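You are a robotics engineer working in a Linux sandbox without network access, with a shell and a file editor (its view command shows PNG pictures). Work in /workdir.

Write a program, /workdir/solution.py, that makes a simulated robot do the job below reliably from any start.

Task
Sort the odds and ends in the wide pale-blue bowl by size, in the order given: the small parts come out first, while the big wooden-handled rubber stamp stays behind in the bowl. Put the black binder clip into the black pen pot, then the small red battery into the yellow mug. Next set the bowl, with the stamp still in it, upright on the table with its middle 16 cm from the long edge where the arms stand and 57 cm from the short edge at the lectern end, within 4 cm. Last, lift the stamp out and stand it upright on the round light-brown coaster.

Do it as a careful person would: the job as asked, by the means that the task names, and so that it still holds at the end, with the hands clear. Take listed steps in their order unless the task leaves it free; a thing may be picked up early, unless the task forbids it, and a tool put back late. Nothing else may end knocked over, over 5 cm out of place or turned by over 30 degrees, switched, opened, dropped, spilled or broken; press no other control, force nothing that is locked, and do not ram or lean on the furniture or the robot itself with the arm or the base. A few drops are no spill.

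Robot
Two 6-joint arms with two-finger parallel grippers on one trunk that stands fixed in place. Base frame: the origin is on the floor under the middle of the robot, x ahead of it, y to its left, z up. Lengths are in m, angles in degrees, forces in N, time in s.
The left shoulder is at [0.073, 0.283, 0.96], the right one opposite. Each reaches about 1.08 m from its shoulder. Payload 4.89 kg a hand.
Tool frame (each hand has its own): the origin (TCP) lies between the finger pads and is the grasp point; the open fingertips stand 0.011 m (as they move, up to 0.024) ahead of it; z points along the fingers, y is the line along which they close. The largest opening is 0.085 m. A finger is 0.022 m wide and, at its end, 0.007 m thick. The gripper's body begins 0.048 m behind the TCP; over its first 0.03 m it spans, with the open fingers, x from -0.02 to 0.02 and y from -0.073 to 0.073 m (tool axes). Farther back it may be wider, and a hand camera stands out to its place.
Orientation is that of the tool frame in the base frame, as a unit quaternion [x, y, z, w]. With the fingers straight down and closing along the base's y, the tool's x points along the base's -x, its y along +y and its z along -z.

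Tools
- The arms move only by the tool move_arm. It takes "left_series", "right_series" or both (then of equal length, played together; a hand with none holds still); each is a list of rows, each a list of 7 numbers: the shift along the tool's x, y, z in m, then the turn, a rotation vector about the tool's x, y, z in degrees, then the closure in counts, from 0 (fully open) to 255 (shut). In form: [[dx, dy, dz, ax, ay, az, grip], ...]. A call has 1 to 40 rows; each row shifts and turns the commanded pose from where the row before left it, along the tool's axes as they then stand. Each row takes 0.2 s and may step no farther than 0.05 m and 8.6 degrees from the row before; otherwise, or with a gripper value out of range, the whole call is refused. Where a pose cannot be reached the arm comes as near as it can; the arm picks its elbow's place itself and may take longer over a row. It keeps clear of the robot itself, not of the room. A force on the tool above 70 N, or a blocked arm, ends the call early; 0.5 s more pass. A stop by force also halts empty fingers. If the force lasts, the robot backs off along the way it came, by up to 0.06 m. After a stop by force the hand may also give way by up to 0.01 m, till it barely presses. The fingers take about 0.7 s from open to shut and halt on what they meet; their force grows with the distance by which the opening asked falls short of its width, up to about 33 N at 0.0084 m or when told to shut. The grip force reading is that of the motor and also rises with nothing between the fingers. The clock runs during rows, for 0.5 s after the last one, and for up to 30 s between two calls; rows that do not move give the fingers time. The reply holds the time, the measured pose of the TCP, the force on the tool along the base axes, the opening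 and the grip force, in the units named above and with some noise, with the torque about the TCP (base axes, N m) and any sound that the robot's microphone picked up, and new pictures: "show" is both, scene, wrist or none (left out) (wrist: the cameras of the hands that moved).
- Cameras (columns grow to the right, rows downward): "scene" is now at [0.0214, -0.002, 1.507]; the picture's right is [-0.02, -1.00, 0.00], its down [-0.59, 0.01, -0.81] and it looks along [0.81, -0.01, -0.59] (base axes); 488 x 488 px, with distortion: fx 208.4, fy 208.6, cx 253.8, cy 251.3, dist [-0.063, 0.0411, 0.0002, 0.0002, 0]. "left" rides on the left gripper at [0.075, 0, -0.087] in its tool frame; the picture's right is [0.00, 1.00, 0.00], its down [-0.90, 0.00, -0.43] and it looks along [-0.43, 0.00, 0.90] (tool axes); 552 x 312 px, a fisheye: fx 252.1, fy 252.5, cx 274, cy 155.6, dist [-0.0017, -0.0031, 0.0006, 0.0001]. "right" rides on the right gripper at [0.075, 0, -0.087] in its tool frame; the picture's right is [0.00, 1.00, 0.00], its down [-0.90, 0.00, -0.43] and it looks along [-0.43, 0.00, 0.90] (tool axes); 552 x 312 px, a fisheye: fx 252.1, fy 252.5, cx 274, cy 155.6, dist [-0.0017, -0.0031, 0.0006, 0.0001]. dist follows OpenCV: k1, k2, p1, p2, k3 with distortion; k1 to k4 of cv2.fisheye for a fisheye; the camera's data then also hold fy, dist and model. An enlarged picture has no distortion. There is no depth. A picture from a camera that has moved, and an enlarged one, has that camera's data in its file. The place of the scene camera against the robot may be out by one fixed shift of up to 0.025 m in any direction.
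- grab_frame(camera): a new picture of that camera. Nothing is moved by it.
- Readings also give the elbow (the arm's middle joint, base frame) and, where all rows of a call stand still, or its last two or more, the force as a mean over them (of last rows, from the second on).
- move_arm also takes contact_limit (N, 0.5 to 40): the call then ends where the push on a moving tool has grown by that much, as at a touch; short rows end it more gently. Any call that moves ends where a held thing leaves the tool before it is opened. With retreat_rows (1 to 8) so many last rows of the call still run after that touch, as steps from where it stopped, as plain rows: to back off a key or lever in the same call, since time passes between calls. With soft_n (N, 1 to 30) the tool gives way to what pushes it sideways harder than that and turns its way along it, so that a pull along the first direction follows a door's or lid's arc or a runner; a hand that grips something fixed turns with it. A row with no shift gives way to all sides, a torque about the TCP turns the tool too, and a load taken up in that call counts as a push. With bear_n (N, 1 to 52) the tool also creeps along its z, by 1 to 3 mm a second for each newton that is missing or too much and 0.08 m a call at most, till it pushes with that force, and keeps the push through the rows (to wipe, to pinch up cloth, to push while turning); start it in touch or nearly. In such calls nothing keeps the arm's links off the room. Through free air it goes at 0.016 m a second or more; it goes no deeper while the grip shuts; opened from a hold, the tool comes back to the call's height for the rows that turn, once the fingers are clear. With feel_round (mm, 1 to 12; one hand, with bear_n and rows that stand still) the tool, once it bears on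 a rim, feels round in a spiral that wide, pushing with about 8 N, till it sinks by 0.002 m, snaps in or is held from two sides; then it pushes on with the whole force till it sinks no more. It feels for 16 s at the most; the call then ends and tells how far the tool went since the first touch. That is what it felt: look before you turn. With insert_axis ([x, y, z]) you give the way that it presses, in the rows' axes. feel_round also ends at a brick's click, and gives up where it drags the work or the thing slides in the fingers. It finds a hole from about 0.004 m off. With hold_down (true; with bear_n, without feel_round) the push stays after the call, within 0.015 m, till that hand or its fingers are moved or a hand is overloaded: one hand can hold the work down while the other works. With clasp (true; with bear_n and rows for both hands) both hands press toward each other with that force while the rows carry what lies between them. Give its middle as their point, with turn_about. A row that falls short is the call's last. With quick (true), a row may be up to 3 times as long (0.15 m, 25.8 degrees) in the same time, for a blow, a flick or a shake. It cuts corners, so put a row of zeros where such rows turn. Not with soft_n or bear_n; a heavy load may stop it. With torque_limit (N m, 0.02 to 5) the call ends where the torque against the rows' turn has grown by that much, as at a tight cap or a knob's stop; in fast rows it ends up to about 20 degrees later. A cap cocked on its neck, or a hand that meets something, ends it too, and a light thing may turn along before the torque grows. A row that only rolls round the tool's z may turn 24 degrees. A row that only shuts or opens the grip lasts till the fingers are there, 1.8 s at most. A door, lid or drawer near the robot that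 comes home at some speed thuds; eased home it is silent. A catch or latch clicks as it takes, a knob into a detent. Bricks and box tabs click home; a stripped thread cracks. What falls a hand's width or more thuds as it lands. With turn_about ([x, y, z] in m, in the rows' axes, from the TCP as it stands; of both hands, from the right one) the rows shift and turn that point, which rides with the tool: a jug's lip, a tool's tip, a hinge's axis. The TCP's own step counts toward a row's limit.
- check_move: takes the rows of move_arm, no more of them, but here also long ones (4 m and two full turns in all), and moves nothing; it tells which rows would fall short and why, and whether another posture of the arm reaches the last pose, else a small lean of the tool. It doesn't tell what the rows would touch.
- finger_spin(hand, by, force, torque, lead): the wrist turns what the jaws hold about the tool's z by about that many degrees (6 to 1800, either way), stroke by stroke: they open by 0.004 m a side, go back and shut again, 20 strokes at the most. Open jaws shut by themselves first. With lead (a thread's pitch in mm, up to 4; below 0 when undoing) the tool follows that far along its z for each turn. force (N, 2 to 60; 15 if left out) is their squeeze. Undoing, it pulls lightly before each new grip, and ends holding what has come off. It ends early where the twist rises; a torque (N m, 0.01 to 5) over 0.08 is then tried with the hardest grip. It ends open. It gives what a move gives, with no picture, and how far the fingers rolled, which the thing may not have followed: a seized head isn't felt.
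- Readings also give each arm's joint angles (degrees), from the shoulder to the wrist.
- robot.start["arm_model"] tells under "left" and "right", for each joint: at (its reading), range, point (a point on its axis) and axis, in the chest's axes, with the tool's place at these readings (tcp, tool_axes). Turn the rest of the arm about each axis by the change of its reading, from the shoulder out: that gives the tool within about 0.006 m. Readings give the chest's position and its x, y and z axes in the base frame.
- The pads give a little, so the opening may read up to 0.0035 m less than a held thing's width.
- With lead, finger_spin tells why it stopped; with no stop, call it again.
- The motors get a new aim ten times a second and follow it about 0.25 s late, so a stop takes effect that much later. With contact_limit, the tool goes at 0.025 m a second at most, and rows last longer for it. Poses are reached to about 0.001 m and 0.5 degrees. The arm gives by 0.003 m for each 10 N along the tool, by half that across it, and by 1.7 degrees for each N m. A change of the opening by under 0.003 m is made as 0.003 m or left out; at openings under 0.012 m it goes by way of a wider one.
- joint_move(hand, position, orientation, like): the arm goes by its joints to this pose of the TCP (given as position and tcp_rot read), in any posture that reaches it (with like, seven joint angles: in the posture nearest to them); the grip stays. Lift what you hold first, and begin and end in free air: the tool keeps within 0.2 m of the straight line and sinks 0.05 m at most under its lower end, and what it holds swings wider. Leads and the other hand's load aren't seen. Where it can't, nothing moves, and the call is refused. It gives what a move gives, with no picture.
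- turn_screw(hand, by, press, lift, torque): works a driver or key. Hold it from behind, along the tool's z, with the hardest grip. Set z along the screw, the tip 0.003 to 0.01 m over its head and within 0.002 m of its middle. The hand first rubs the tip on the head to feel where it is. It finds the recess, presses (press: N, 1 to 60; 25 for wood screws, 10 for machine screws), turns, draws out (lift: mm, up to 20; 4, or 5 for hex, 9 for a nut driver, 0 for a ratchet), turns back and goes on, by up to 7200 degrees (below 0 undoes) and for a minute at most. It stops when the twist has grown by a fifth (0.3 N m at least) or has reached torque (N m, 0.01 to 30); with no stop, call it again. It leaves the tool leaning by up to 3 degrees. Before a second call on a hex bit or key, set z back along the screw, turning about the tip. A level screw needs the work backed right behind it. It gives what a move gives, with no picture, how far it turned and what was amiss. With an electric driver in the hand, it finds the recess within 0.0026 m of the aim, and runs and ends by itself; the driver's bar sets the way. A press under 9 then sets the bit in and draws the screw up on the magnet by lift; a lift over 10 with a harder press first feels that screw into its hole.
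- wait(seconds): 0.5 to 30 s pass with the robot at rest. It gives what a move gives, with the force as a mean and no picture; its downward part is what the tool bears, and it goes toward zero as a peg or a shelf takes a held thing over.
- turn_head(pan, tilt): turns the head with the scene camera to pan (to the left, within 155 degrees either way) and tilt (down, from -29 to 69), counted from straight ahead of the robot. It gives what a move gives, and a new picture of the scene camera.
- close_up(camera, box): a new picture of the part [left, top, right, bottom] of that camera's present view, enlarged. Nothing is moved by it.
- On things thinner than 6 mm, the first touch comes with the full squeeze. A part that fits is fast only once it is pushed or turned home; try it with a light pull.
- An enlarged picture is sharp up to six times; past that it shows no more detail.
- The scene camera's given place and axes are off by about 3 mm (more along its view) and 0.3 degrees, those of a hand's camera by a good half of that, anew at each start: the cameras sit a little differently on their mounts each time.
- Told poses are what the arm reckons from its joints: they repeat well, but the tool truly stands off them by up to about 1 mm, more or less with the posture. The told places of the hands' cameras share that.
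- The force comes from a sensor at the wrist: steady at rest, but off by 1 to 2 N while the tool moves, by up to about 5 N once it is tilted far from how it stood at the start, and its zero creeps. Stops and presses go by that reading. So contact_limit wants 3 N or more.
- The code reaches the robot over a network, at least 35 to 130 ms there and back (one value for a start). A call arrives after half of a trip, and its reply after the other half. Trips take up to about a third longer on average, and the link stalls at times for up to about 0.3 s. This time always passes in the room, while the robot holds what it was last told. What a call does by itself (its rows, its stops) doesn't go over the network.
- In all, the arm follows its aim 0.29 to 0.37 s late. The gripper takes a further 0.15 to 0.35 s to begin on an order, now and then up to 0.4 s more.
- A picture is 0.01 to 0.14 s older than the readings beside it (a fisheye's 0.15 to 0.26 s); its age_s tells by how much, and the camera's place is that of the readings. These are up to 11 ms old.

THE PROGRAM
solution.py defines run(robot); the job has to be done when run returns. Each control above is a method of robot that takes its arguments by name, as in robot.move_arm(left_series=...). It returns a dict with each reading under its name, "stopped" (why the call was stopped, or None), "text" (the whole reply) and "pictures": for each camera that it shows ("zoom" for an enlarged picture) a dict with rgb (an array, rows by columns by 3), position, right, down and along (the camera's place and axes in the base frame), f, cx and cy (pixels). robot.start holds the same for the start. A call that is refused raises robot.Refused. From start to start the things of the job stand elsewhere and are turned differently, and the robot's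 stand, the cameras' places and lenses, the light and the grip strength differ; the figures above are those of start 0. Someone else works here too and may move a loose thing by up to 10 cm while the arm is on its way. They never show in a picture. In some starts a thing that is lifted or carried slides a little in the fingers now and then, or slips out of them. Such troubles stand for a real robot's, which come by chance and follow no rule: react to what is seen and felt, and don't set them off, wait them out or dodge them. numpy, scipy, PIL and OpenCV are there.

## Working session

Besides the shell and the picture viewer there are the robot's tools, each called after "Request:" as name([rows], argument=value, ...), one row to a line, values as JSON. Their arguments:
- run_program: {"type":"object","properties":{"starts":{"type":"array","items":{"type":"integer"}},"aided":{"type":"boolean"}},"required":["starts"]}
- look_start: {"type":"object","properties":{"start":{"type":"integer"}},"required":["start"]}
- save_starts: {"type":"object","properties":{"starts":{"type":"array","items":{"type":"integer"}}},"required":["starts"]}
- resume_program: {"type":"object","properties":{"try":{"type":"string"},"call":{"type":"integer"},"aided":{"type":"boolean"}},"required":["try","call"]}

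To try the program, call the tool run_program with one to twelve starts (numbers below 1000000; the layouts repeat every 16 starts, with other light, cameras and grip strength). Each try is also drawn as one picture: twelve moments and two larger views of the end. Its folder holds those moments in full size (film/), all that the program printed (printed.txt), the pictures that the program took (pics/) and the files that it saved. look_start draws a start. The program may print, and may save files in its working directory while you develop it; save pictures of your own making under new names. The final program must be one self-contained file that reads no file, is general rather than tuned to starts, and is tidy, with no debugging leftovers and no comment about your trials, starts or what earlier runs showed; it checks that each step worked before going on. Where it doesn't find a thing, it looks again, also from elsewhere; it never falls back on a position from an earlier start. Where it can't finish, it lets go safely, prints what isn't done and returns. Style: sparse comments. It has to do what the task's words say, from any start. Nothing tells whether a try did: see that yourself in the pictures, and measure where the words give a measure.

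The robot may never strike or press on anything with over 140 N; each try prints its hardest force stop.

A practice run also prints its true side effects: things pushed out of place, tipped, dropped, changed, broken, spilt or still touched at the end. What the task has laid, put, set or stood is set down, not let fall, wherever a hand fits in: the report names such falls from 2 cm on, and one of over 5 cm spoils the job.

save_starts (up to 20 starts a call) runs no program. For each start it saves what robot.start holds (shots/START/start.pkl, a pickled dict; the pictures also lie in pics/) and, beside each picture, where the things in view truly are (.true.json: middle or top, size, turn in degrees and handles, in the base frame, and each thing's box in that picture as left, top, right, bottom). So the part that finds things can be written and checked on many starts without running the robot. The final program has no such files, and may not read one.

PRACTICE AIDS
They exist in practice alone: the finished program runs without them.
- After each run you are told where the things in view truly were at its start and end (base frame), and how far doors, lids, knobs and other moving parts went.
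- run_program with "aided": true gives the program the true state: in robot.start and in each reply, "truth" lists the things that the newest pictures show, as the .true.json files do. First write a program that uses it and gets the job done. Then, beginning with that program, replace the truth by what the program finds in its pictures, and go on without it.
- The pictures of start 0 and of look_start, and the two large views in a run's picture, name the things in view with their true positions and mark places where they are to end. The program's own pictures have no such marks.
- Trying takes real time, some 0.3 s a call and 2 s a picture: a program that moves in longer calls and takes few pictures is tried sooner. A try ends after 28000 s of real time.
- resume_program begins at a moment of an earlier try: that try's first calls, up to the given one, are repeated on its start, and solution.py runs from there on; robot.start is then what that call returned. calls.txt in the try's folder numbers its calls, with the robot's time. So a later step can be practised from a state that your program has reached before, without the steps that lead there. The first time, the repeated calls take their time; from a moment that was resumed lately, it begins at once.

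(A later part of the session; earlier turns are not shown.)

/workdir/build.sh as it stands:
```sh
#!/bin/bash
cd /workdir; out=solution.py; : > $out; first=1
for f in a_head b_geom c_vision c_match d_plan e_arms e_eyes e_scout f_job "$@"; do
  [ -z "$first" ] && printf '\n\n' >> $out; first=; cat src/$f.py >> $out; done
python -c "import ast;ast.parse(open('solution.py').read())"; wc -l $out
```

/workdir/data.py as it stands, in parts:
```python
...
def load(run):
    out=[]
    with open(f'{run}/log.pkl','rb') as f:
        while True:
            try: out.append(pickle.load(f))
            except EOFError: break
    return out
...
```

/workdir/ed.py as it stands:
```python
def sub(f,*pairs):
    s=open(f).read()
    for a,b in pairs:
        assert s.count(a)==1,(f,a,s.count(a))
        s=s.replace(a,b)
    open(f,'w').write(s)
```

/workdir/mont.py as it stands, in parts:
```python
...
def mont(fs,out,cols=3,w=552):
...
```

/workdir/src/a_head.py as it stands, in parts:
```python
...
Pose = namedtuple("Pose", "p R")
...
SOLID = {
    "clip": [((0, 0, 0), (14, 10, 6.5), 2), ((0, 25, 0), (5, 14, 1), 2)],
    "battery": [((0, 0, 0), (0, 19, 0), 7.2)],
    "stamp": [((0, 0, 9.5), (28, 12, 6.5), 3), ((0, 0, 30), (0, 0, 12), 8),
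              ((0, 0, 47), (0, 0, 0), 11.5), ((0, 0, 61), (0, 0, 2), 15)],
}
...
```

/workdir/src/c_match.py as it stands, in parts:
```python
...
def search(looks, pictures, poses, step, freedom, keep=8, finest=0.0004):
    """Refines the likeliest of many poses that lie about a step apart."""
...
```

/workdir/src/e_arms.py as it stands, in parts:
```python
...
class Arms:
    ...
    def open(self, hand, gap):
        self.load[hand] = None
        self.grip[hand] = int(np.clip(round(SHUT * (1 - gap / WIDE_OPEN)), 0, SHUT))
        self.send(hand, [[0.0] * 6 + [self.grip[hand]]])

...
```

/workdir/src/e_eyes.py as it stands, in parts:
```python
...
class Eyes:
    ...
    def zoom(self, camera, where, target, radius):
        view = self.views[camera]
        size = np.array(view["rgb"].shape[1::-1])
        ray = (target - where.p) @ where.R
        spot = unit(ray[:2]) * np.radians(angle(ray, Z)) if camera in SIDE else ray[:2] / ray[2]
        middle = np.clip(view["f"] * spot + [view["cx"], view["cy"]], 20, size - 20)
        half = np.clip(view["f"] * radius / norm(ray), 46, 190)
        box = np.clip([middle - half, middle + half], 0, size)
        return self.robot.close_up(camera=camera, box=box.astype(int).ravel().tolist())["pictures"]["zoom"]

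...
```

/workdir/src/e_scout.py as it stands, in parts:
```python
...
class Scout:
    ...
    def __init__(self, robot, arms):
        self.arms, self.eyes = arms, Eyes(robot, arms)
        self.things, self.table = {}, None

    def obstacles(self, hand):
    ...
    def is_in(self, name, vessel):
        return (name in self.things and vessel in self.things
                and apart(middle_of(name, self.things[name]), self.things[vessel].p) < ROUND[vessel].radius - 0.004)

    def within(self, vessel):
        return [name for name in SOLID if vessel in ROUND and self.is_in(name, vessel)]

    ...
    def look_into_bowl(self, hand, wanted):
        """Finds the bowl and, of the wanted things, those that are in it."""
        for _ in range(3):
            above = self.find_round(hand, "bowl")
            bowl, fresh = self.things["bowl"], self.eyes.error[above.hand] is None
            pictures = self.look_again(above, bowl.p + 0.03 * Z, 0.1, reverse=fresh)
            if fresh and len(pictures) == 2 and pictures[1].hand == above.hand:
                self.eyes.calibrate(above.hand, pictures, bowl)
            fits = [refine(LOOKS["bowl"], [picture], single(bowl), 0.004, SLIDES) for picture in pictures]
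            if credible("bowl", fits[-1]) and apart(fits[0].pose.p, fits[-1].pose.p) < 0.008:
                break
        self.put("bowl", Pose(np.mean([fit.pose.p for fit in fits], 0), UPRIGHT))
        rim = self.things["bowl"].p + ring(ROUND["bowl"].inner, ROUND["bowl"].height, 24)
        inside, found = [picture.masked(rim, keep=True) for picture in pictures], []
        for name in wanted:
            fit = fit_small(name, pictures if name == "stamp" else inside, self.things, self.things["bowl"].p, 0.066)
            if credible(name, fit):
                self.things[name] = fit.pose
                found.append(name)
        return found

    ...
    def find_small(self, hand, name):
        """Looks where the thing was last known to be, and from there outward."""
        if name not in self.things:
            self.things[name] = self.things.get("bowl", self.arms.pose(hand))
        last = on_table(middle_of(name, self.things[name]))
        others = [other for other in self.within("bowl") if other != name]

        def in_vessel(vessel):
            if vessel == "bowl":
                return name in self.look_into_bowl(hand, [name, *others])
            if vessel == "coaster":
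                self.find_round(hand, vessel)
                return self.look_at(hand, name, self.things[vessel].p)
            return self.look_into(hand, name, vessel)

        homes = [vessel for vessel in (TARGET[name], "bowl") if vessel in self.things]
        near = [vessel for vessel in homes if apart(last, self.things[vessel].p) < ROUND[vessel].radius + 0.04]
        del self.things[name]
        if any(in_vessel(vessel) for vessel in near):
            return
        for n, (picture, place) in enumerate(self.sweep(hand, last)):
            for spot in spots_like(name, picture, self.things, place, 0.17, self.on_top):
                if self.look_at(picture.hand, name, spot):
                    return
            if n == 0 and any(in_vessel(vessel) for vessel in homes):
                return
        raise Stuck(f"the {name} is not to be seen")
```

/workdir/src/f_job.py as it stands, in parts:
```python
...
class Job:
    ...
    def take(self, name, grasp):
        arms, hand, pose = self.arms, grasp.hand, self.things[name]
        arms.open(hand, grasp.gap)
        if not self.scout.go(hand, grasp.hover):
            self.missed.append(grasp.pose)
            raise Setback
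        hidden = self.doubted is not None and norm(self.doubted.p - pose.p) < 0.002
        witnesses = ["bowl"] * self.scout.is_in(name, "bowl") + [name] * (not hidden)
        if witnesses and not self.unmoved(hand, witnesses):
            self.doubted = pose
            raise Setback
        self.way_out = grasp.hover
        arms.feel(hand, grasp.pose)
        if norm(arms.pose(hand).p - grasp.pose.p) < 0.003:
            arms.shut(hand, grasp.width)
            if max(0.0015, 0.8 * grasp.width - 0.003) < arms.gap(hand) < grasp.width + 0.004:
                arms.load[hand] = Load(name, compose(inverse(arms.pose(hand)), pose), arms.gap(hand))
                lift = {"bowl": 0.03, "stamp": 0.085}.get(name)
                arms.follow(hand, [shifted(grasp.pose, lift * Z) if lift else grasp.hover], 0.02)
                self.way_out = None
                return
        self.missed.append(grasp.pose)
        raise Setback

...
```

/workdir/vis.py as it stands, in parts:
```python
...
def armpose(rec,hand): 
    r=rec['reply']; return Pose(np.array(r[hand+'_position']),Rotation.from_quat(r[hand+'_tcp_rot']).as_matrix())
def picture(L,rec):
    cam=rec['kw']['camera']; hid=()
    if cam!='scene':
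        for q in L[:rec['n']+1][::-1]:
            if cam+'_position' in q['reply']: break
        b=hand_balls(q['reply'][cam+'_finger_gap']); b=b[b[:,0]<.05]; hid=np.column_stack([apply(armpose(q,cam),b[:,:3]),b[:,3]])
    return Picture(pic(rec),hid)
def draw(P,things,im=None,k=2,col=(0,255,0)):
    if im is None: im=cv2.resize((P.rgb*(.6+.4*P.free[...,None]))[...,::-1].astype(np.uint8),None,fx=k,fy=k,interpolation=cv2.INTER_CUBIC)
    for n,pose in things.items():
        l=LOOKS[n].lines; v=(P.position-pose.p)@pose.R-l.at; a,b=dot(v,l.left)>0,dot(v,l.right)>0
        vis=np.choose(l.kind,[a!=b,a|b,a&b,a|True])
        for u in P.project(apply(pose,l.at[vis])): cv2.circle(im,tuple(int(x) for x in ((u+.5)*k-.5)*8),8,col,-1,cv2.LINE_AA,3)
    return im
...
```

```bash
cd /workdir && cat runs/009_start0/out.txt; python - <<'E'
from ed import sub
sub('src/f_job.py',('''["bowl"] * self.scout.is_in(name, "bowl") + [name] * (not hidden)''','''(["bowl"] if self.scout.is_in(name, "bowl") else []) + ([] if hidden else [name])'''))
E
cat > show.py <<'E'
# show.py run cols width [call numbers]: the pictures with the world model as it stood after each
from vis import *
import sys
L=load(glob.glob(f'runs/{sys.argv[1]}*')[0]); want=[int(a) for a in sys.argv[4:]]; ims=[]
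for r in L[1:]:
    if r['call']=='close_up' and (not want or r['n'] in want):
        P=picture(L,r); nxt=next((q for q in L[r['n']+1:] if q['call']!='close_up'),L[-1]); cam=r['kw']['camera']
        e=nxt['error'].get(cam)
        if e is not None: P.position+=armpose(next(q for q in L[:r['n']+1][::-1] if cam+'_position' in q['reply']),cam).R@e
        im=draw(P,{k:Pose(*v) for k,v in nxt['things'].items()},k=1)
        cv2.putText(im,f"{r['n']} {r['tag']}",(3,22),0,.7,(0,255,255),2); ims.append(im)
mont(ims,'v/m.png',int(sys.argv[2]),int(sys.argv[3]))
E
python show.py 009 4 490; ./build.sh dev_log
```

```text
  0.0 #0 survey 
  6.5 #2 find_table 
       4 table ok  0.84 0.92 [0.582, 0.784, 0.75]  rel top [-357.7, 1026.6] yaw -0.1
       7 table ok  0.84 0.90 [0.582, 0.783, 0.75]  rel top [-357.6, 1026.5] yaw -0.1
       12 bowl NO  0.14 0.77 [0.652, 0.567, 0.75]  err [-198.5, 567.0]
       12 bowl ok  0.59 0.83 [0.838, 0.006, 0.75]  err [-12.5, 5.9]
       12 bowl NO  0.13 0.71 [0.634, -0.56, 0.75]  err [-216.3, -560.4]
       12 mug NO  0.67 0.00 [0.923, 0.176, 0.75]  err [195.2, 501.5]
       12 mug NO  0.68 0.00 [0.922, 0.177, 0.75]  err [195.0, 501.8]
       12 mug ok  0.53 0.88 [0.713, -0.313, 0.75]  err [-14.6, 12.2]
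       12 pot ok  0.69 0.95 [0.921, 0.176, 0.75]  err [-15.3, 3.3]
       12 pot ok  0.68 0.96 [0.921, 0.176, 0.75]  err [-15.3, 3.4]
       12 pot NO  0.26 0.88 [1.023, -0.447, 0.75]  err [87.3, -619.9]
       12 coaster NO  0.29 0.80 [1.003, 0.795, 0.75]  err [-25.5, 754.1]
       12 coaster ok  0.76 1.00 [1.012, 0.046, 0.75]  err [-16.0, 4.7]
       12 coaster NO  0.23 0.40 [1.24, -0.217, 0.75]  err [212.4, -258.2]
       12 tall glass NO  0.39 0.00 [0.709, 0.434, 0.75]  
       12 tall glass ok  0.52 0.00 [0.911, -0.24, 0.75]  
       12 tall glass ok  0.52 0.00 [0.911, -0.239, 0.75]  
       12 glass ok  0.59 0.00 [0.698, 0.428, 0.75]  err [-12.1, -1.6]
       12 glass NO  0.32 0.00 [1.04, -0.023, 0.75]  err [329.6, -452.8]
       12 glass NO  0.33 0.00 [0.661, -0.291, 0.75]  err [-49.0, -721.3]
 21.8 #12 look_ahead clip
 21.8 #12 find_round left pot
       14 pot ok  0.67 0.87 [0.937, 0.172, 0.75]  err [1.0, -0.8]
 28.6 #14 look_into_bowl left
 28.6 #14 find_round left bowl
       16 bowl ok  0.45 0.75 [0.852, -0.001, 0.75]  err [1.7, -1.3]
       18 bowl ok  0.57 0.75 [0.851, -0.001, 0.748]  err [0.8, -0.6]
       18 bowl ok  0.59 0.73 [0.853, 0.001, 0.75]  err [3.1, 0.6]
    calibrated left [1.2, -0.1, -1.5]
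       18 bowl ok  0.53 0.73 [0.852, -0.0, 0.75]  err [1.7, -0.1]
       18 clip ok  0.53 0.85 [0.852, 0.024, 0.762] tilt 0 err [2.0, 0.2, 0.5]
 38.1 #18 choose clip pot
    -> choose clip pot left score 6.6 at [0.852, 0.027, 0.78] z [-0.0, -0.07, -1.0] w 0.032 cpu 0.5
 38.1 #18 take clip
   !! take clip TypeError 
end t 46.3 calls 20 cpu 4
1463 solution.py
```

View /workdir/v/m.png

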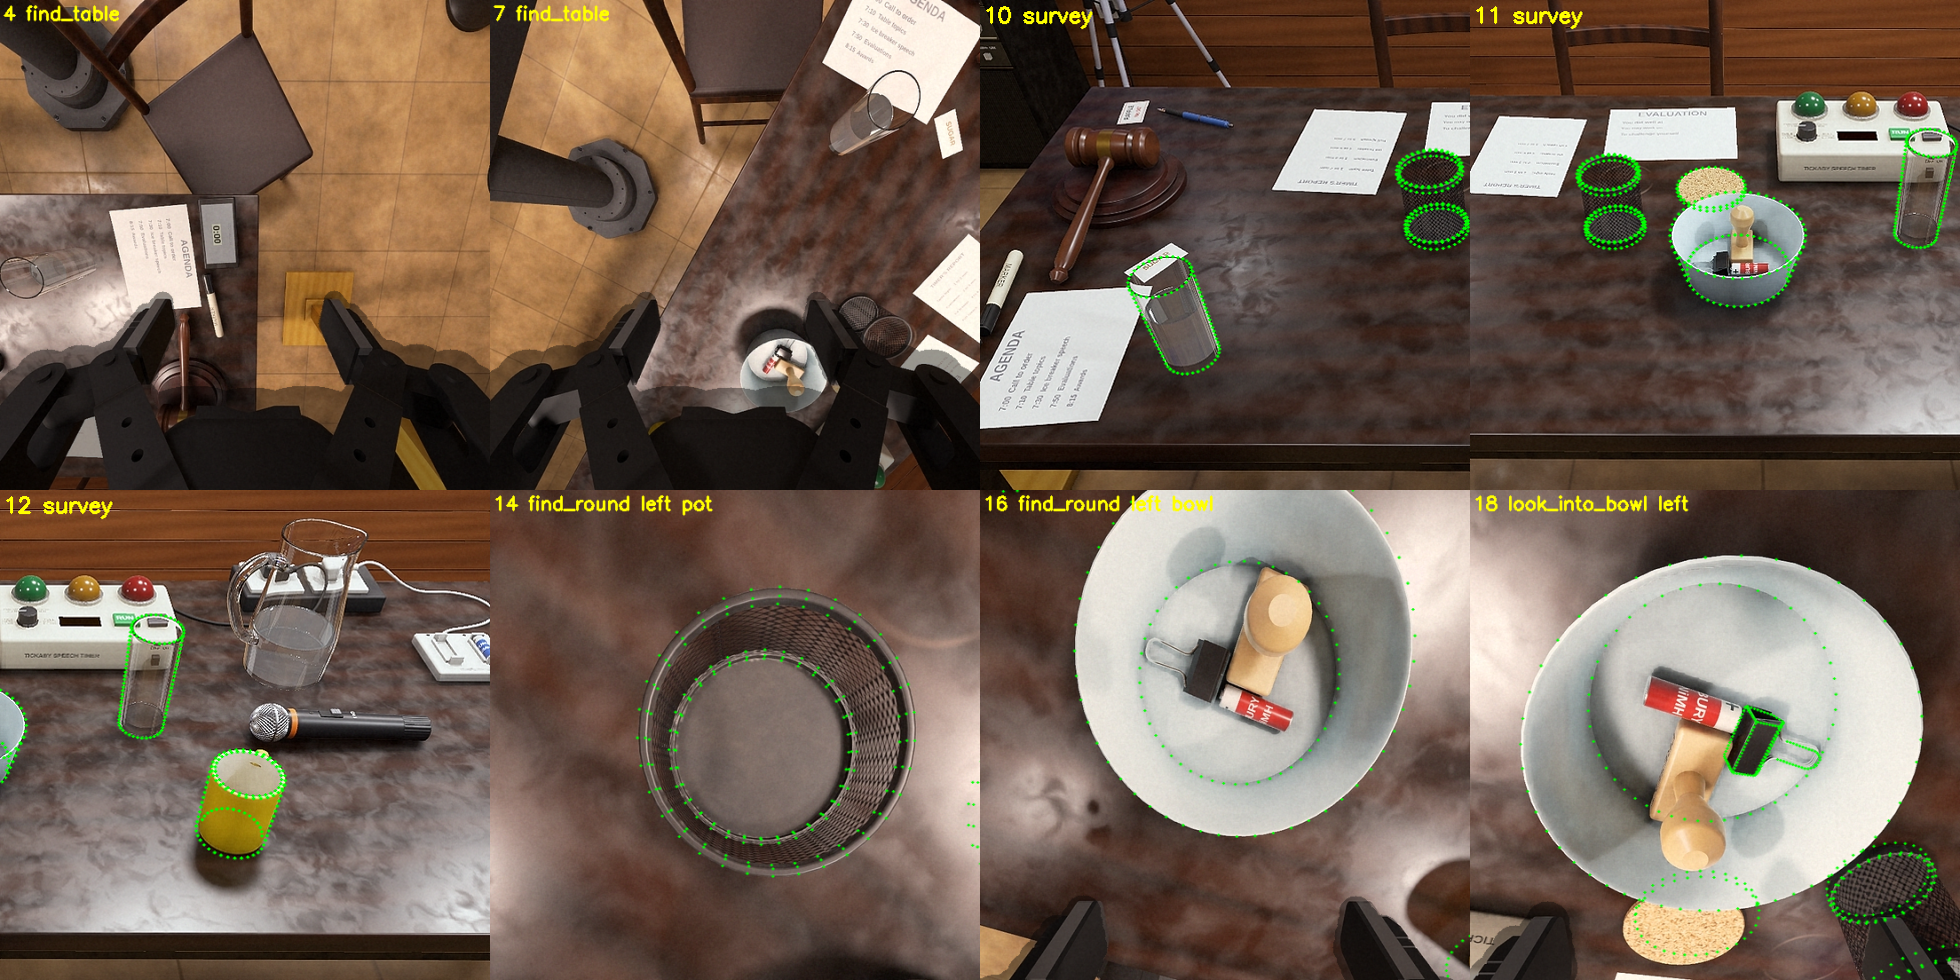

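```bash
cd /workdir && python - <<'E'
from ed import sub
sub('src/e_scout.py',
("        self.things, self.table = {}, None\n","        self.things, self.table, self.unseen = {}, None, set(SOLID)\n"),
('''        others = [other for other in self.within("bowl") if other != name]
''','''        others = sorted({*self.within("bowl"), *self.unseen} - {name})
'''),
('''                found.append(name)
''','''                self.unseen.discard(name)
                found.append(name)
'''))
E
./build.sh dev_log; cat > sm.py <<'E'
import sys,glob,re
for d in sorted(glob.glob(f'runs/{sys.argv[1]}*'),key=lambda d:int(d.split('start')[1])):
    print('==',d)
    pat=sys.argv[2] if len(sys.argv)>2 else r'!!|NONE|FALSE|stopped|^end|calibrated|~ \d'
    for l in open(d+'/out.txt'):
        if re.search(pat,l): print('  ',l.strip()[:170])
E
```

```text
1464 solution.py
```

Request:
run_program(starts=[0,4,11], aided=true)

```text
start 0: the program ran to its end; ended at 567 s after 293 calls; force stops 0; side effects: none; picture: runs/010_start0/film.png
truly, at the start (base frame, m): binder clip middle [0.85, 0.038, 0.762], turned -1.0 degrees; pen pot middle [0.936, 0.173, 0.799], turned -68.0 degrees; rechargeable cell middle [0.841, -0.016, 0.761], turned 0.0 degrees; mug middle [0.743, -0.335, 0.797], turned -32.0 degrees; rinsing bowl middle [0.85, 0.0, 0.783], turned 0.0 degrees; meeting table top [0.94, -0.243, 0.75], turned 0.0 degrees; rubber stamp middle [0.881, -0.005, 0.792], turned 0.0 degrees; coaster middle [1.028, 0.041, 0.753], turned -114.0 degrees; water glass middle [0.71, 0.43, 0.81], turned 0.0 degrees; agenda middle [0.71, 0.582, 0.75], its own corners [[0.612, 0.499, 0.751], [0.821, 0.517, 0.75], [0.808, 0.665, 0.75], [0.599, 0.647, 0.75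]], 100% lying open; sugar sachet middle [0.865, 0.525, 0.752], turned -35.0 degrees
truly, at the end (base frame, m): binder clip middle [0.937, 0.18, 0.762], turned -7.0 degrees; pen pot middle [0.936, 0.173, 0.799], turned -68.0 degrees; rechargeable cell middle [0.851, -0.013, 0.761], turned -3.0 degrees; mug middle [0.743, -0.335, 0.797], turned -32.0 degrees; rinsing bowl middle [0.862, -0.002, 0.783], turned -2.0 degrees; meeting table top [0.94, -0.243, 0.75], turned 0.0 degrees; rubber stamp middle [0.893, -0.008, 0.792], turned -3.0 degrees; coaster middle [1.028, 0.041, 0.753], turned -114.0 degrees; water glass middle [0.71, 0.43, 0.81], turned 0.0 degrees
truly, parts that move: phone stopwatch key slides from 0 (shut) to 1 (open) mm: -0 at the start, -0 to -0 on the way, -0 at the end; speech length dial turns from 0 (shut) to 180 (open) degrees: 0 at the start, 0 to 0 on the way, 0 at the end; timer power switch slides from 0 (shut) to 12 (open) mm: 0 at the start, 0 to 0 on the way, 0 at the end; reset key slides from 0 (shut) to 2 (open) mm: -0 at the start, -0 to -0 on the way, -0 at the end
Stopped: the battery could not be moved.
Not done: the battery is not in the mug; the bowl is not in its place; the stamp does not stand on the coaster.

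start 4: the program crashed; ended at 271 s after 133 calls; force stops 0; side effects: none; picture: runs/010_start4/film.png
truly, at the start (base frame, m): binder clip middle [0.8, 0.088, 0.762], turned -1.0 degrees; pen pot middle [0.857, 0.442, 0.799], turned -100.0 degrees; rechargeable cell middle [0.791, 0.034, 0.761], turned 0.0 degrees; mug middle [0.643, -0.114, 0.797], turned -145.0 degrees; rinsing bowl middle [0.8, 0.05, 0.783], turned 0.0 degrees; meeting table top [0.89, -0.192, 0.75], turned 0.0 degrees; rubber stamp middle [0.831, 0.045, 0.792], turned 0.0 degrees; coaster middle [0.99, 0.055, 0.753], turned 0.0 degrees; water glass middle [0.66, 0.48, 0.81], turned 0.0 degrees
truly, at the end (base frame, m): binder clip middle [0.851, 0.442, 0.762], turned 91.0 degrees; pen pot middle [0.858, 0.444, 0.799], turned -100.0 degrees; mug middle [0.643, -0.114, 0.797], turned -145.0 degrees; rinsing bowl middle [0.799, 0.048, 0.783], turned 0.0 degrees; meeting table top [0.89, -0.192, 0.75], turned 0.0 degrees; rubber stamp middle [0.83, 0.047, 0.792], turned 3.0 degrees; coaster middle [0.99, 0.055, 0.753], turned 0.0 degrees; water glass middle [0.66, 0.48, 0.81], turned 0.0 degrees; sugar sachet middle [0.815, 0.575, 0.752], turned -35.0 degrees; timing report middle [1.07, 0.385, 0.75], its own corners [[1.17, 0.304, 0.75], [1.18, 0.451, 0.75], [0.97, 0.466, 0.75], [0.96, 0.319, 0.75]], 100% lying open
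truly, parts that move: phone stopwatch key slides from 0 (shut) to 1 (open) mm: -0 at the start, -0 to -0 on the way, -0 at the end; speech length dial turns from 0 (shut) to 180 (open) degrees: 0 at the start, 0 to 0 on the way, 0 at the end; start and stop key slides from 0 (shut) to 2 (open) mm: -0 at the start, -0 to -0 on the way, -0 at the end; reset key slides from 0 (shut) to 2 (open) mm: -0 at the start, -0 to -0 on the way, -0 at the end; timer power switch slides from 0 (shut) to 12 (open) mm: 0 at the start, 0 to 0 on the way, 0 at the end
Traceback (most recent call last):
  File "solution.py", line 1463, in run
    try: _run(_spy[0])
         ~~~~^^^^^^^^^
  File "solution.py", line 1377, in run
    job.work()
    ~~~~~~~~^^
  File "solution.py", line 1170, in work
    self.see_to(name)
    ~~~~~~~~~~~^^^^^^
  File "solution.py", line 1175, in see_to
    self.look_ahead(name)
    ~~~~~~~~~~~~~~~^^^^^^
  File "solution.py", line 1436, in g
    try: r = f(self, *a, **k)
             ~^^^^^^^^^^^^^^^
  File "solution.py", line 1210, in look_ahead
    for other in self.things.keys() & TARGET.values() - {"table"}:
                                      ~~~~~~~~~~~~~~~~^~~~~~~~~~~
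TypeError: unsupported operand type(s) for -: 'dict_values' and 'set'

start 11: the program ran to its end; ended at 553 s after 289 calls; force stops 0; side effects: none; picture: runs/010_start11/film.png
truly, at the start (base frame, m): binder clip middle [0.8, 0.088, 0.762], turned -1.0 degrees; pen pot middle [0.864, 0.421, 0.799], turned -22.0 degrees; rechargeable cell middle [0.791, 0.034, 0.761], turned 0.0 degrees; mug middle [0.672, -0.12, 0.797], turned -11.0 degrees; rinsing bowl middle [0.8, 0.05, 0.783], turned 0.0 degrees; meeting table top [0.89, -0.192, 0.75], turned 0.0 degrees; rubber stamp middle [0.831, 0.045, 0.792], turned 0.0 degrees; coaster middle [0.987, 0.114, 0.753], turned 163.0 degrees; water glass middle [0.66, 0.48, 0.81], turned 0.0 degrees; tall glass middle [0.88, -0.2, 0.825], turned 0.0 degrees
truly, at the end (base frame, m): binder clip middle [0.861, 0.425, 0.762], turned 45.0 degrees; pen pot middle [0.864, 0.421, 0.799], turned -22.0 degrees; rechargeable cell middle [0.793, 0.034, 0.761], turned -1.0 degrees; mug middle [0.672, -0.12, 0.797], turned -11.0 degrees; rinsing bowl middle [0.801, 0.05, 0.783], turned 0.0 degrees; meeting table top [0.89, -0.192, 0.75], turned 0.0 degrees; rubber stamp middle [0.832, 0.045, 0.792], turned -1.0 degrees; coaster middle [0.987, 0.114, 0.753], turned 163.0 degrees; water glass middle [0.66, 0.48, 0.81], turned 0.0 degrees; agenda middle [0.66, 0.632, 0.75], its own corners [[0.562, 0.549, 0.751], [0.771, 0.567, 0.75], [0.758, 0.715, 0.75], [0.549, 0.697, 0.75]], 100% lying open
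truly, parts that move: phone stopwatch key slides from 0 (shut) to 1 (open) mm: -0 at the start, -0 to -0 on the way, -0 at the end; speech length dial turns from 0 (shut) to 180 (open) degrees: 0 at the start, 0 to 0 on the way, 0 at the end; start and stop key slides from 0 (shut) to 2 (open) mm: -0 at the start, -0 to -0 on the way, -0 at the end
Stopped: the battery could not be moved.
Not done: the battery is not in the mug; the bowl is not in its place; the stamp does not stand on the coaster.
```

```bash
cd /workdir && ls && ls src runs | head -80 && wc -l src/* && cat runs/010_start0/out.txt | head -150
```

```text
base0.py
build.sh
cstat.py
data.py
ed.py
ev.py
gv.py
lay.py
mont.py
ov.py
pics
runs
rz.py
shots
show.py
sm.py
solution.py
src
start0
t1.py
t2.py
t3.py
t4.py
t5.py
t6.py
t7.py
tplan.py
tune.py
v
vis.py
yz.py
runs:
002_start0
003_start0
004_start0
005_start0
006_start0
007_start1
007_start2
007_start3
007_start4
007_start5
007_start6
008_start10
008_start11
008_start12
008_start13
008_start14
008_start15
008_start7
008_start8
008_start9
009_start0
010_start0
010_start11
010_start4

src:
a_head.py
b_geom.py
c_match.py
c_vision.py
d_plan.py
dev_log.py
e_arms.py
e_eyes.py
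e_scout.py
f_job.py
stage1.py
   39 src/a_head.py
  206 src/b_geom.py
  175 src/c_match.py
  164 src/c_vision.py
  225 src/d_plan.py
   78 src/dev_log.py
   86 src/e_arms.py
   46 src/e_eyes.py
  192 src/e_scout.py
  235 src/f_job.py
  114 src/stage1.py
 1560 total
  0.0 #0 survey 
  6.5 #2 find_table 
       4 table ok  0.84 0.92 [0.582, 0.784, 0.75]  rel top [-357.7, 1026.6] yaw -0.1
       7 table ok  0.84 0.89 [0.583, 0.784, 0.75]  rel top [-357.2, 1026.6] yaw -0.1
       13 bowl NO  0.17 0.75 [0.66, 0.628, 0.75]  err [-190.2, 627.7]
       13 bowl ok  0.61 0.83 [0.838, 0.006, 0.75]  err [-12.5, 5.9]
       13 bowl NO  0.13 0.73 [0.634, -0.56, 0.75]  err [-215.9, -560.3]
       13 mug NO  0.67 0.00 [0.922, 0.177, 0.75]  err [194.6, 501.8]
       13 mug NO  0.66 0.00 [0.923, 0.177, 0.75]  err [195.3, 501.9]
       13 mug ok  0.52 0.87 [0.712, -0.313, 0.75]  err [-15.3, 12.4]
       13 pot ok  0.68 0.95 [0.921, 0.176, 0.75]  err [-15.4, 3.5]
       13 pot ok  0.66 0.96 [0.921, 0.177, 0.75]  err [-15.4, 3.6]
       13 pot NO  0.23 0.88 [1.023, -0.448, 0.75]  err [86.8, -620.5]
       13 coaster NO  0.22 0.71 [1.014, 0.79, 0.75]  err [-14.4, 748.7]
       13 coaster ok  0.79 1.00 [1.013, 0.046, 0.75]  err [-15.5, 5.2]
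       13 coaster NO  0.19 0.39 [1.241, -0.216, 0.75]  err [213.2, -257.0]
       13 tall glass NO  0.41 0.00 [0.709, 0.437, 0.75]  
       13 tall glass ok  0.50 0.00 [0.911, -0.239, 0.75]  
       13 tall glass ok  0.51 0.00 [0.911, -0.239, 0.75]  
       13 glass ok  0.59 0.00 [0.699, 0.429, 0.75]  err [-11.0, -0.7]
       13 glass NO  0.34 0.00 [1.082, -0.021, 0.75]  err [372.5, -451.2]
       13 glass NO  0.36 0.00 [0.659, -0.294, 0.75]  err [-51.1, -723.5]
 23.2 #13 look_ahead clip
 23.2 #13 find_round left pot
       15 pot ok  0.69 0.85 [0.937, 0.172, 0.75]  err [1.3, -0.6]
 30.0 #15 look_into_bowl left
 30.0 #15 find_round left bowl
       17 bowl ok  0.48 0.73 [0.852, -0.001, 0.75]  err [1.6, -1.2]
       19 bowl ok  0.59 0.73 [0.851, -0.0, 0.748]  err [0.8, -0.5]
       19 bowl ok  0.61 0.72 [0.853, 0.001, 0.749]  err [2.8, 0.5]
    calibrated left [1.0, -0.1, -1.6]
       19 bowl ok  0.54 0.72 [0.852, 0.0, 0.75]  err [1.6, 0.0]
       19 clip ok  0.53 0.84 [0.852, 0.024, 0.762] tilt 0 err [2.2, 0.4, 0.5]
       19 battery ok  0.58 0.75 [0.843, -0.015, 0.761] tilt 0 err [1.8, 0.6, 0.2]
       19 stamp ok  0.39 0.99 [0.883, -0.005, 0.754] tilt 0 err [2.2, -0.4, 0.5]
 39.5 #19 choose clip pot
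    -> choose clip pot left score 6.4 at [0.852, 0.033, 0.78] z [-0.0, -0.07, -1.0] w 0.032 cpu 0.7
 39.5 #19 take clip
 48.5 #21 unmoved left
       22 bowl ok  0.51 0.76 [0.851, -0.001, 0.75]  err [1.1, -0.9]
       22 clip ok  0.50 0.86 [0.851, 0.023, 0.762] tilt 0 err [1.7, -0.0, 0.5]
   ~ truth clip [0.85, 0.038, 0.762] -> [0.853, 0.038, 0.762] -1.0 0 call 24
    shut 0.032
   ~ truth clip [0.853, 0.038, 0.762] -> [0.852, 0.045, 0.86] -1.0 0 call 25
 58.9 #25 deliver clip pot
   ~ truth clip [0.852, 0.045, 0.86] -> [0.941, 0.176, 0.884] -10.0 8 call 26
 61.5 #26 unmoved left
       27 pot ok  0.69 0.84 [0.937, 0.172, 0.75]  err [1.2, -1.3]
 61.5 #27 insert 
   ~ truth clip [0.941, 0.176, 0.884] -> [0.94, 0.176, 0.821] -10.0 8 call 28
   ~ truth clip [0.94, 0.176, 0.821] -> [0.937, 0.18, 0.762] -7.0 0 call 29
 67.2 #29 back_off 
 71.3 #31 look_into left clip pot
 71.3 #31 find_round left pot
       33 pot ok  0.76 0.89 [0.938, 0.172, 0.75]  err [1.6, -1.1]
       33 clip ok  0.66 0.80 [0.936, 0.165, 0.762] tilt 0 err [1.3, -0.7, 0.5]
 73.5 #33 look_ahead battery
 73.5 #33 find_round right mug
       36 mug ok  0.56 0.95 [0.73, -0.325, 0.75]  err [2.9, 0.5]
 82.9 #36 look_into_bowl right
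 82.9 #36 find_round right bowl
       38 bowl ok  0.50 1.00 [0.85, -0.0, 0.75]  err [-0.1, -0.2]
       40 bowl ok  0.57 1.00 [0.85, -0.0, 0.749]  err [0.1, -0.4]
       40 bowl ok  0.56 1.00 [0.852, -0.002, 0.75]  err [2.4, -1.6]
    calibrated right [1.3, -0.3, -0.4]
       40 bowl ok  0.54 0.99 [0.851, -0.001, 0.75]  err [1.3, -1.0]
       40 battery ok  0.59 0.67 [0.842, -0.016, 0.761] tilt 0 err [1.1, -0.1, 0.2]
       40 stamp ok  0.43 0.93 [0.883, -0.006, 0.754] tilt 0 err [1.7, -1.3, 0.5]
 94.0 #40 choose battery mug
    -> choose battery mug right score 3.9 at [0.844, -0.041, 0.782] z [-0.07, 0.14, -0.99] w 0.014 cpu 1.1
 94.0 #40 take battery
103.8 #42 unmoved right
       43 bowl ok  0.50 1.00 [0.851, -0.0, 0.75]  err [1.2, -0.3]
       43 battery ok  0.49 0.78 [0.843, -0.017, 0.761] tilt 0 err [1.9, -1.0, 0.2]
    shut 0.0145
   ~ truth battery [0.841, -0.016, 0.761] -> [0.849, -0.029, 0.859] 0.0 90 call 46
114.2 #46 deliver battery mug
   ~ truth battery [0.849, -0.029, 0.859] -> [0.731, -0.32, 0.889] -33.0 123 call 47
119.0 #48 unmoved right
       49 mug NO  0.52 0.19 [0.729, -0.328, 0.75]  err [2.0, -2.3]
    -> unmoved right FALSE cpu 0.1
119.0 #49 find_round right mug
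   ~ truth battery [0.731, -0.321, 0.887] -> [0.777, -0.244, 0.912] -31.0 100 call 50
       51 mug ok  0.49 0.97 [0.729, -0.326, 0.75]  err [2.1, -0.5]
   ~ truth battery [0.777, -0.244, 0.912] -> [0.731, -0.322, 0.887] -33.0 122 call 52
124.3 #52 unmoved right
       53 mug NO  0.56 0.17 [0.73, -0.327, 0.75]  err [2.3, -2.1]
    -> unmoved right FALSE cpu 0.1
124.3 #53 find_round right mug
   ~ truth battery [0.731, -0.322, 0.887] -> [0.776, -0.245, 0.912] -31.0 100 call 54
       55 mug ok  0.53 0.97 [0.729, -0.326, 0.75]  err [1.9, -0.9]
   ~ truth battery [0.776, -0.245, 0.912] -> [0.731, -0.323, 0.887] -33.0 122 call 56
129.4 #56 unmoved right
       57 mug NO  0.60 0.13 [0.73, -0.327, 0.75]  err [2.7, -2.1]
    -> unmoved right FALSE cpu 0.1
129.4 #57 find_round right mug
   ~ truth battery [0.732, -0.323, 0.887] -> [0.776, -0.245, 0.912] -31.0 100 call 58
       59 mug ok  0.50 0.97 [0.729, -0.326, 0.75]  err [1.9, -0.8]
   ~ truth battery [0.776, -0.245, 0.912] -> [0.731, -0.322, 0.887] -33.0 122 call 60
134.6 #60 unmoved right
       61 mug NO  0.58 0.14 [0.73, -0.327, 0.75]  err [2.5, -2.3]
    -> unmoved right FALSE cpu 0.1
134.6 #61 find_round right mug
   ~ truth battery [0.731, -0.322, 0.887] -> [0.776, -0.245, 0.912] -32.0 100 call 62
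       63 mug ok  0.50 0.97 [0.729, -0.326, 0.75]  err [2.0, -0.9]
137.4 #63 back_off 
   ~ truth battery [0.776, -0.245, 0.912] -> [0.841, -0.015, 0.792] 0.0 90 call 64
141.1 #64 set_down 
   ~ truth battery [0.841, -0.015, 0.792] -> [0.843, -0.015, 0.761] 0.0 90 call 65
   ~ stopped 65 stopped in row 6 (right hand): the force on the tool changed by as much as was asked; the commanded pose now l
149.1 #68 look_into_bowl right
149.1 #68 find_round right bowl
       70 bowl ok  0.55 1.00 [0.852, -0.001, 0.75]  err [1.6, -0.6]
       72 bowl ok  0.57 1.00 [0.851, -0.001, 0.75]  err [1.1, -0.6]
       72 battery ok  0.52 0.71 [0.844, -0.016, 0.761] tilt 0 err [1.1, -1.4, 0.2]
       72 stamp ok  0.42 0.98 [0.882, -0.006, 0.754] tilt 0 err [1.0, -0.6, 0.5]
155.5 #72 choose battery mug
    -> choose battery mug right score 4.5 at [0.844, -0.04, 0.781] z [-0.0, 0.07, -1.0] w 0.014 cpu 1.2
155.5 #72 take battery
162.8 #74 unmoved right
       75 bowl ok  0.50 1.00 [0.851, -0.0, 0.75]  err [1.4, -0.4]
       75 battery ok  0.51 0.74 [0.844, -0.017, 0.761] tilt 0 err [1.0, -1.6, 0.2]
    shut 0.014
   ~ truth battery [0.844, -0.015, 0.761] -> [0.844, -0.022, 0.86] 0.0 90 call 78
173.2 #78 deliver battery mug
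   ~ truth battery [0.844, -0.022, 0.86] -> [0.733, -0.321, 0.886] -34.0 118 call 79
176.6 #79 unmoved right
       80 mug NO  0.58 0.13 [0.73, -0.327, 0.75]  err [2.6, -2.2]
    -> unmoved right FALSE cpu 0.1
176.6 #80 find_round right mug
   ~ truth battery [0.733, -0.321, 0.886] -> [0.777, -0.244, 0.914] -31.0 96 call 81
       82 mug ok  0.52 0.97 [0.73, -0.326, 0.75]  err [2.2, -0.8]
   ~ truth battery [0.777, -0.244, 0.914] -> [0.732, -0.32, 0.885] -34.0 118 call 83
181.8 #83 unmoved right
       84 mug NO  0.58 0.16 [0.73, -0.327, 0.75]  err [2.4, -2.1]
    -> unmoved right FALSE cpu 0.1
181.8 #84 find_round right mug
   ~ truth battery [0.733, -0.32, 0.885] -> [0.777, -0.244, 0.916] -31.0 96 call 85
       86 mug ok  0.51 0.97 [0.729, -0.326, 0.75]  err [2.1, -0.9]
   ~ truth battery [0.777, -0.244, 0.916] -> [0.733, -0.321, 0.885] -34.0 118 call 87
186.9 #87 unmoved right
       88 mug NO  0.57 0.17 [0.728, -0.326, 0.75]  err [0.8, -1.1]
    -> unmoved right FALSE cpu 0.1
186.9 #88 find_round right mug
   ~ truth battery [0.733, -0.321, 0.885] -> [0.776, -0.244, 0.915] -31.0 96 call 89
       90 mug ok  0.51 0.97 [0.73, -0.326, 0.75]  err [2.2, -1.0]
   ~ truth battery [0.776, -0.244, 0.915] -> [0.732, -0.321, 0.885] -34.0 118 call 91
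192.1 #91 unmoved right
       92 mug NO  0.49 0.16 [0.728, -0.326, 0.75]  err [0.5, -0.8]
    -> unmoved right FALSE cpu 0.1
```

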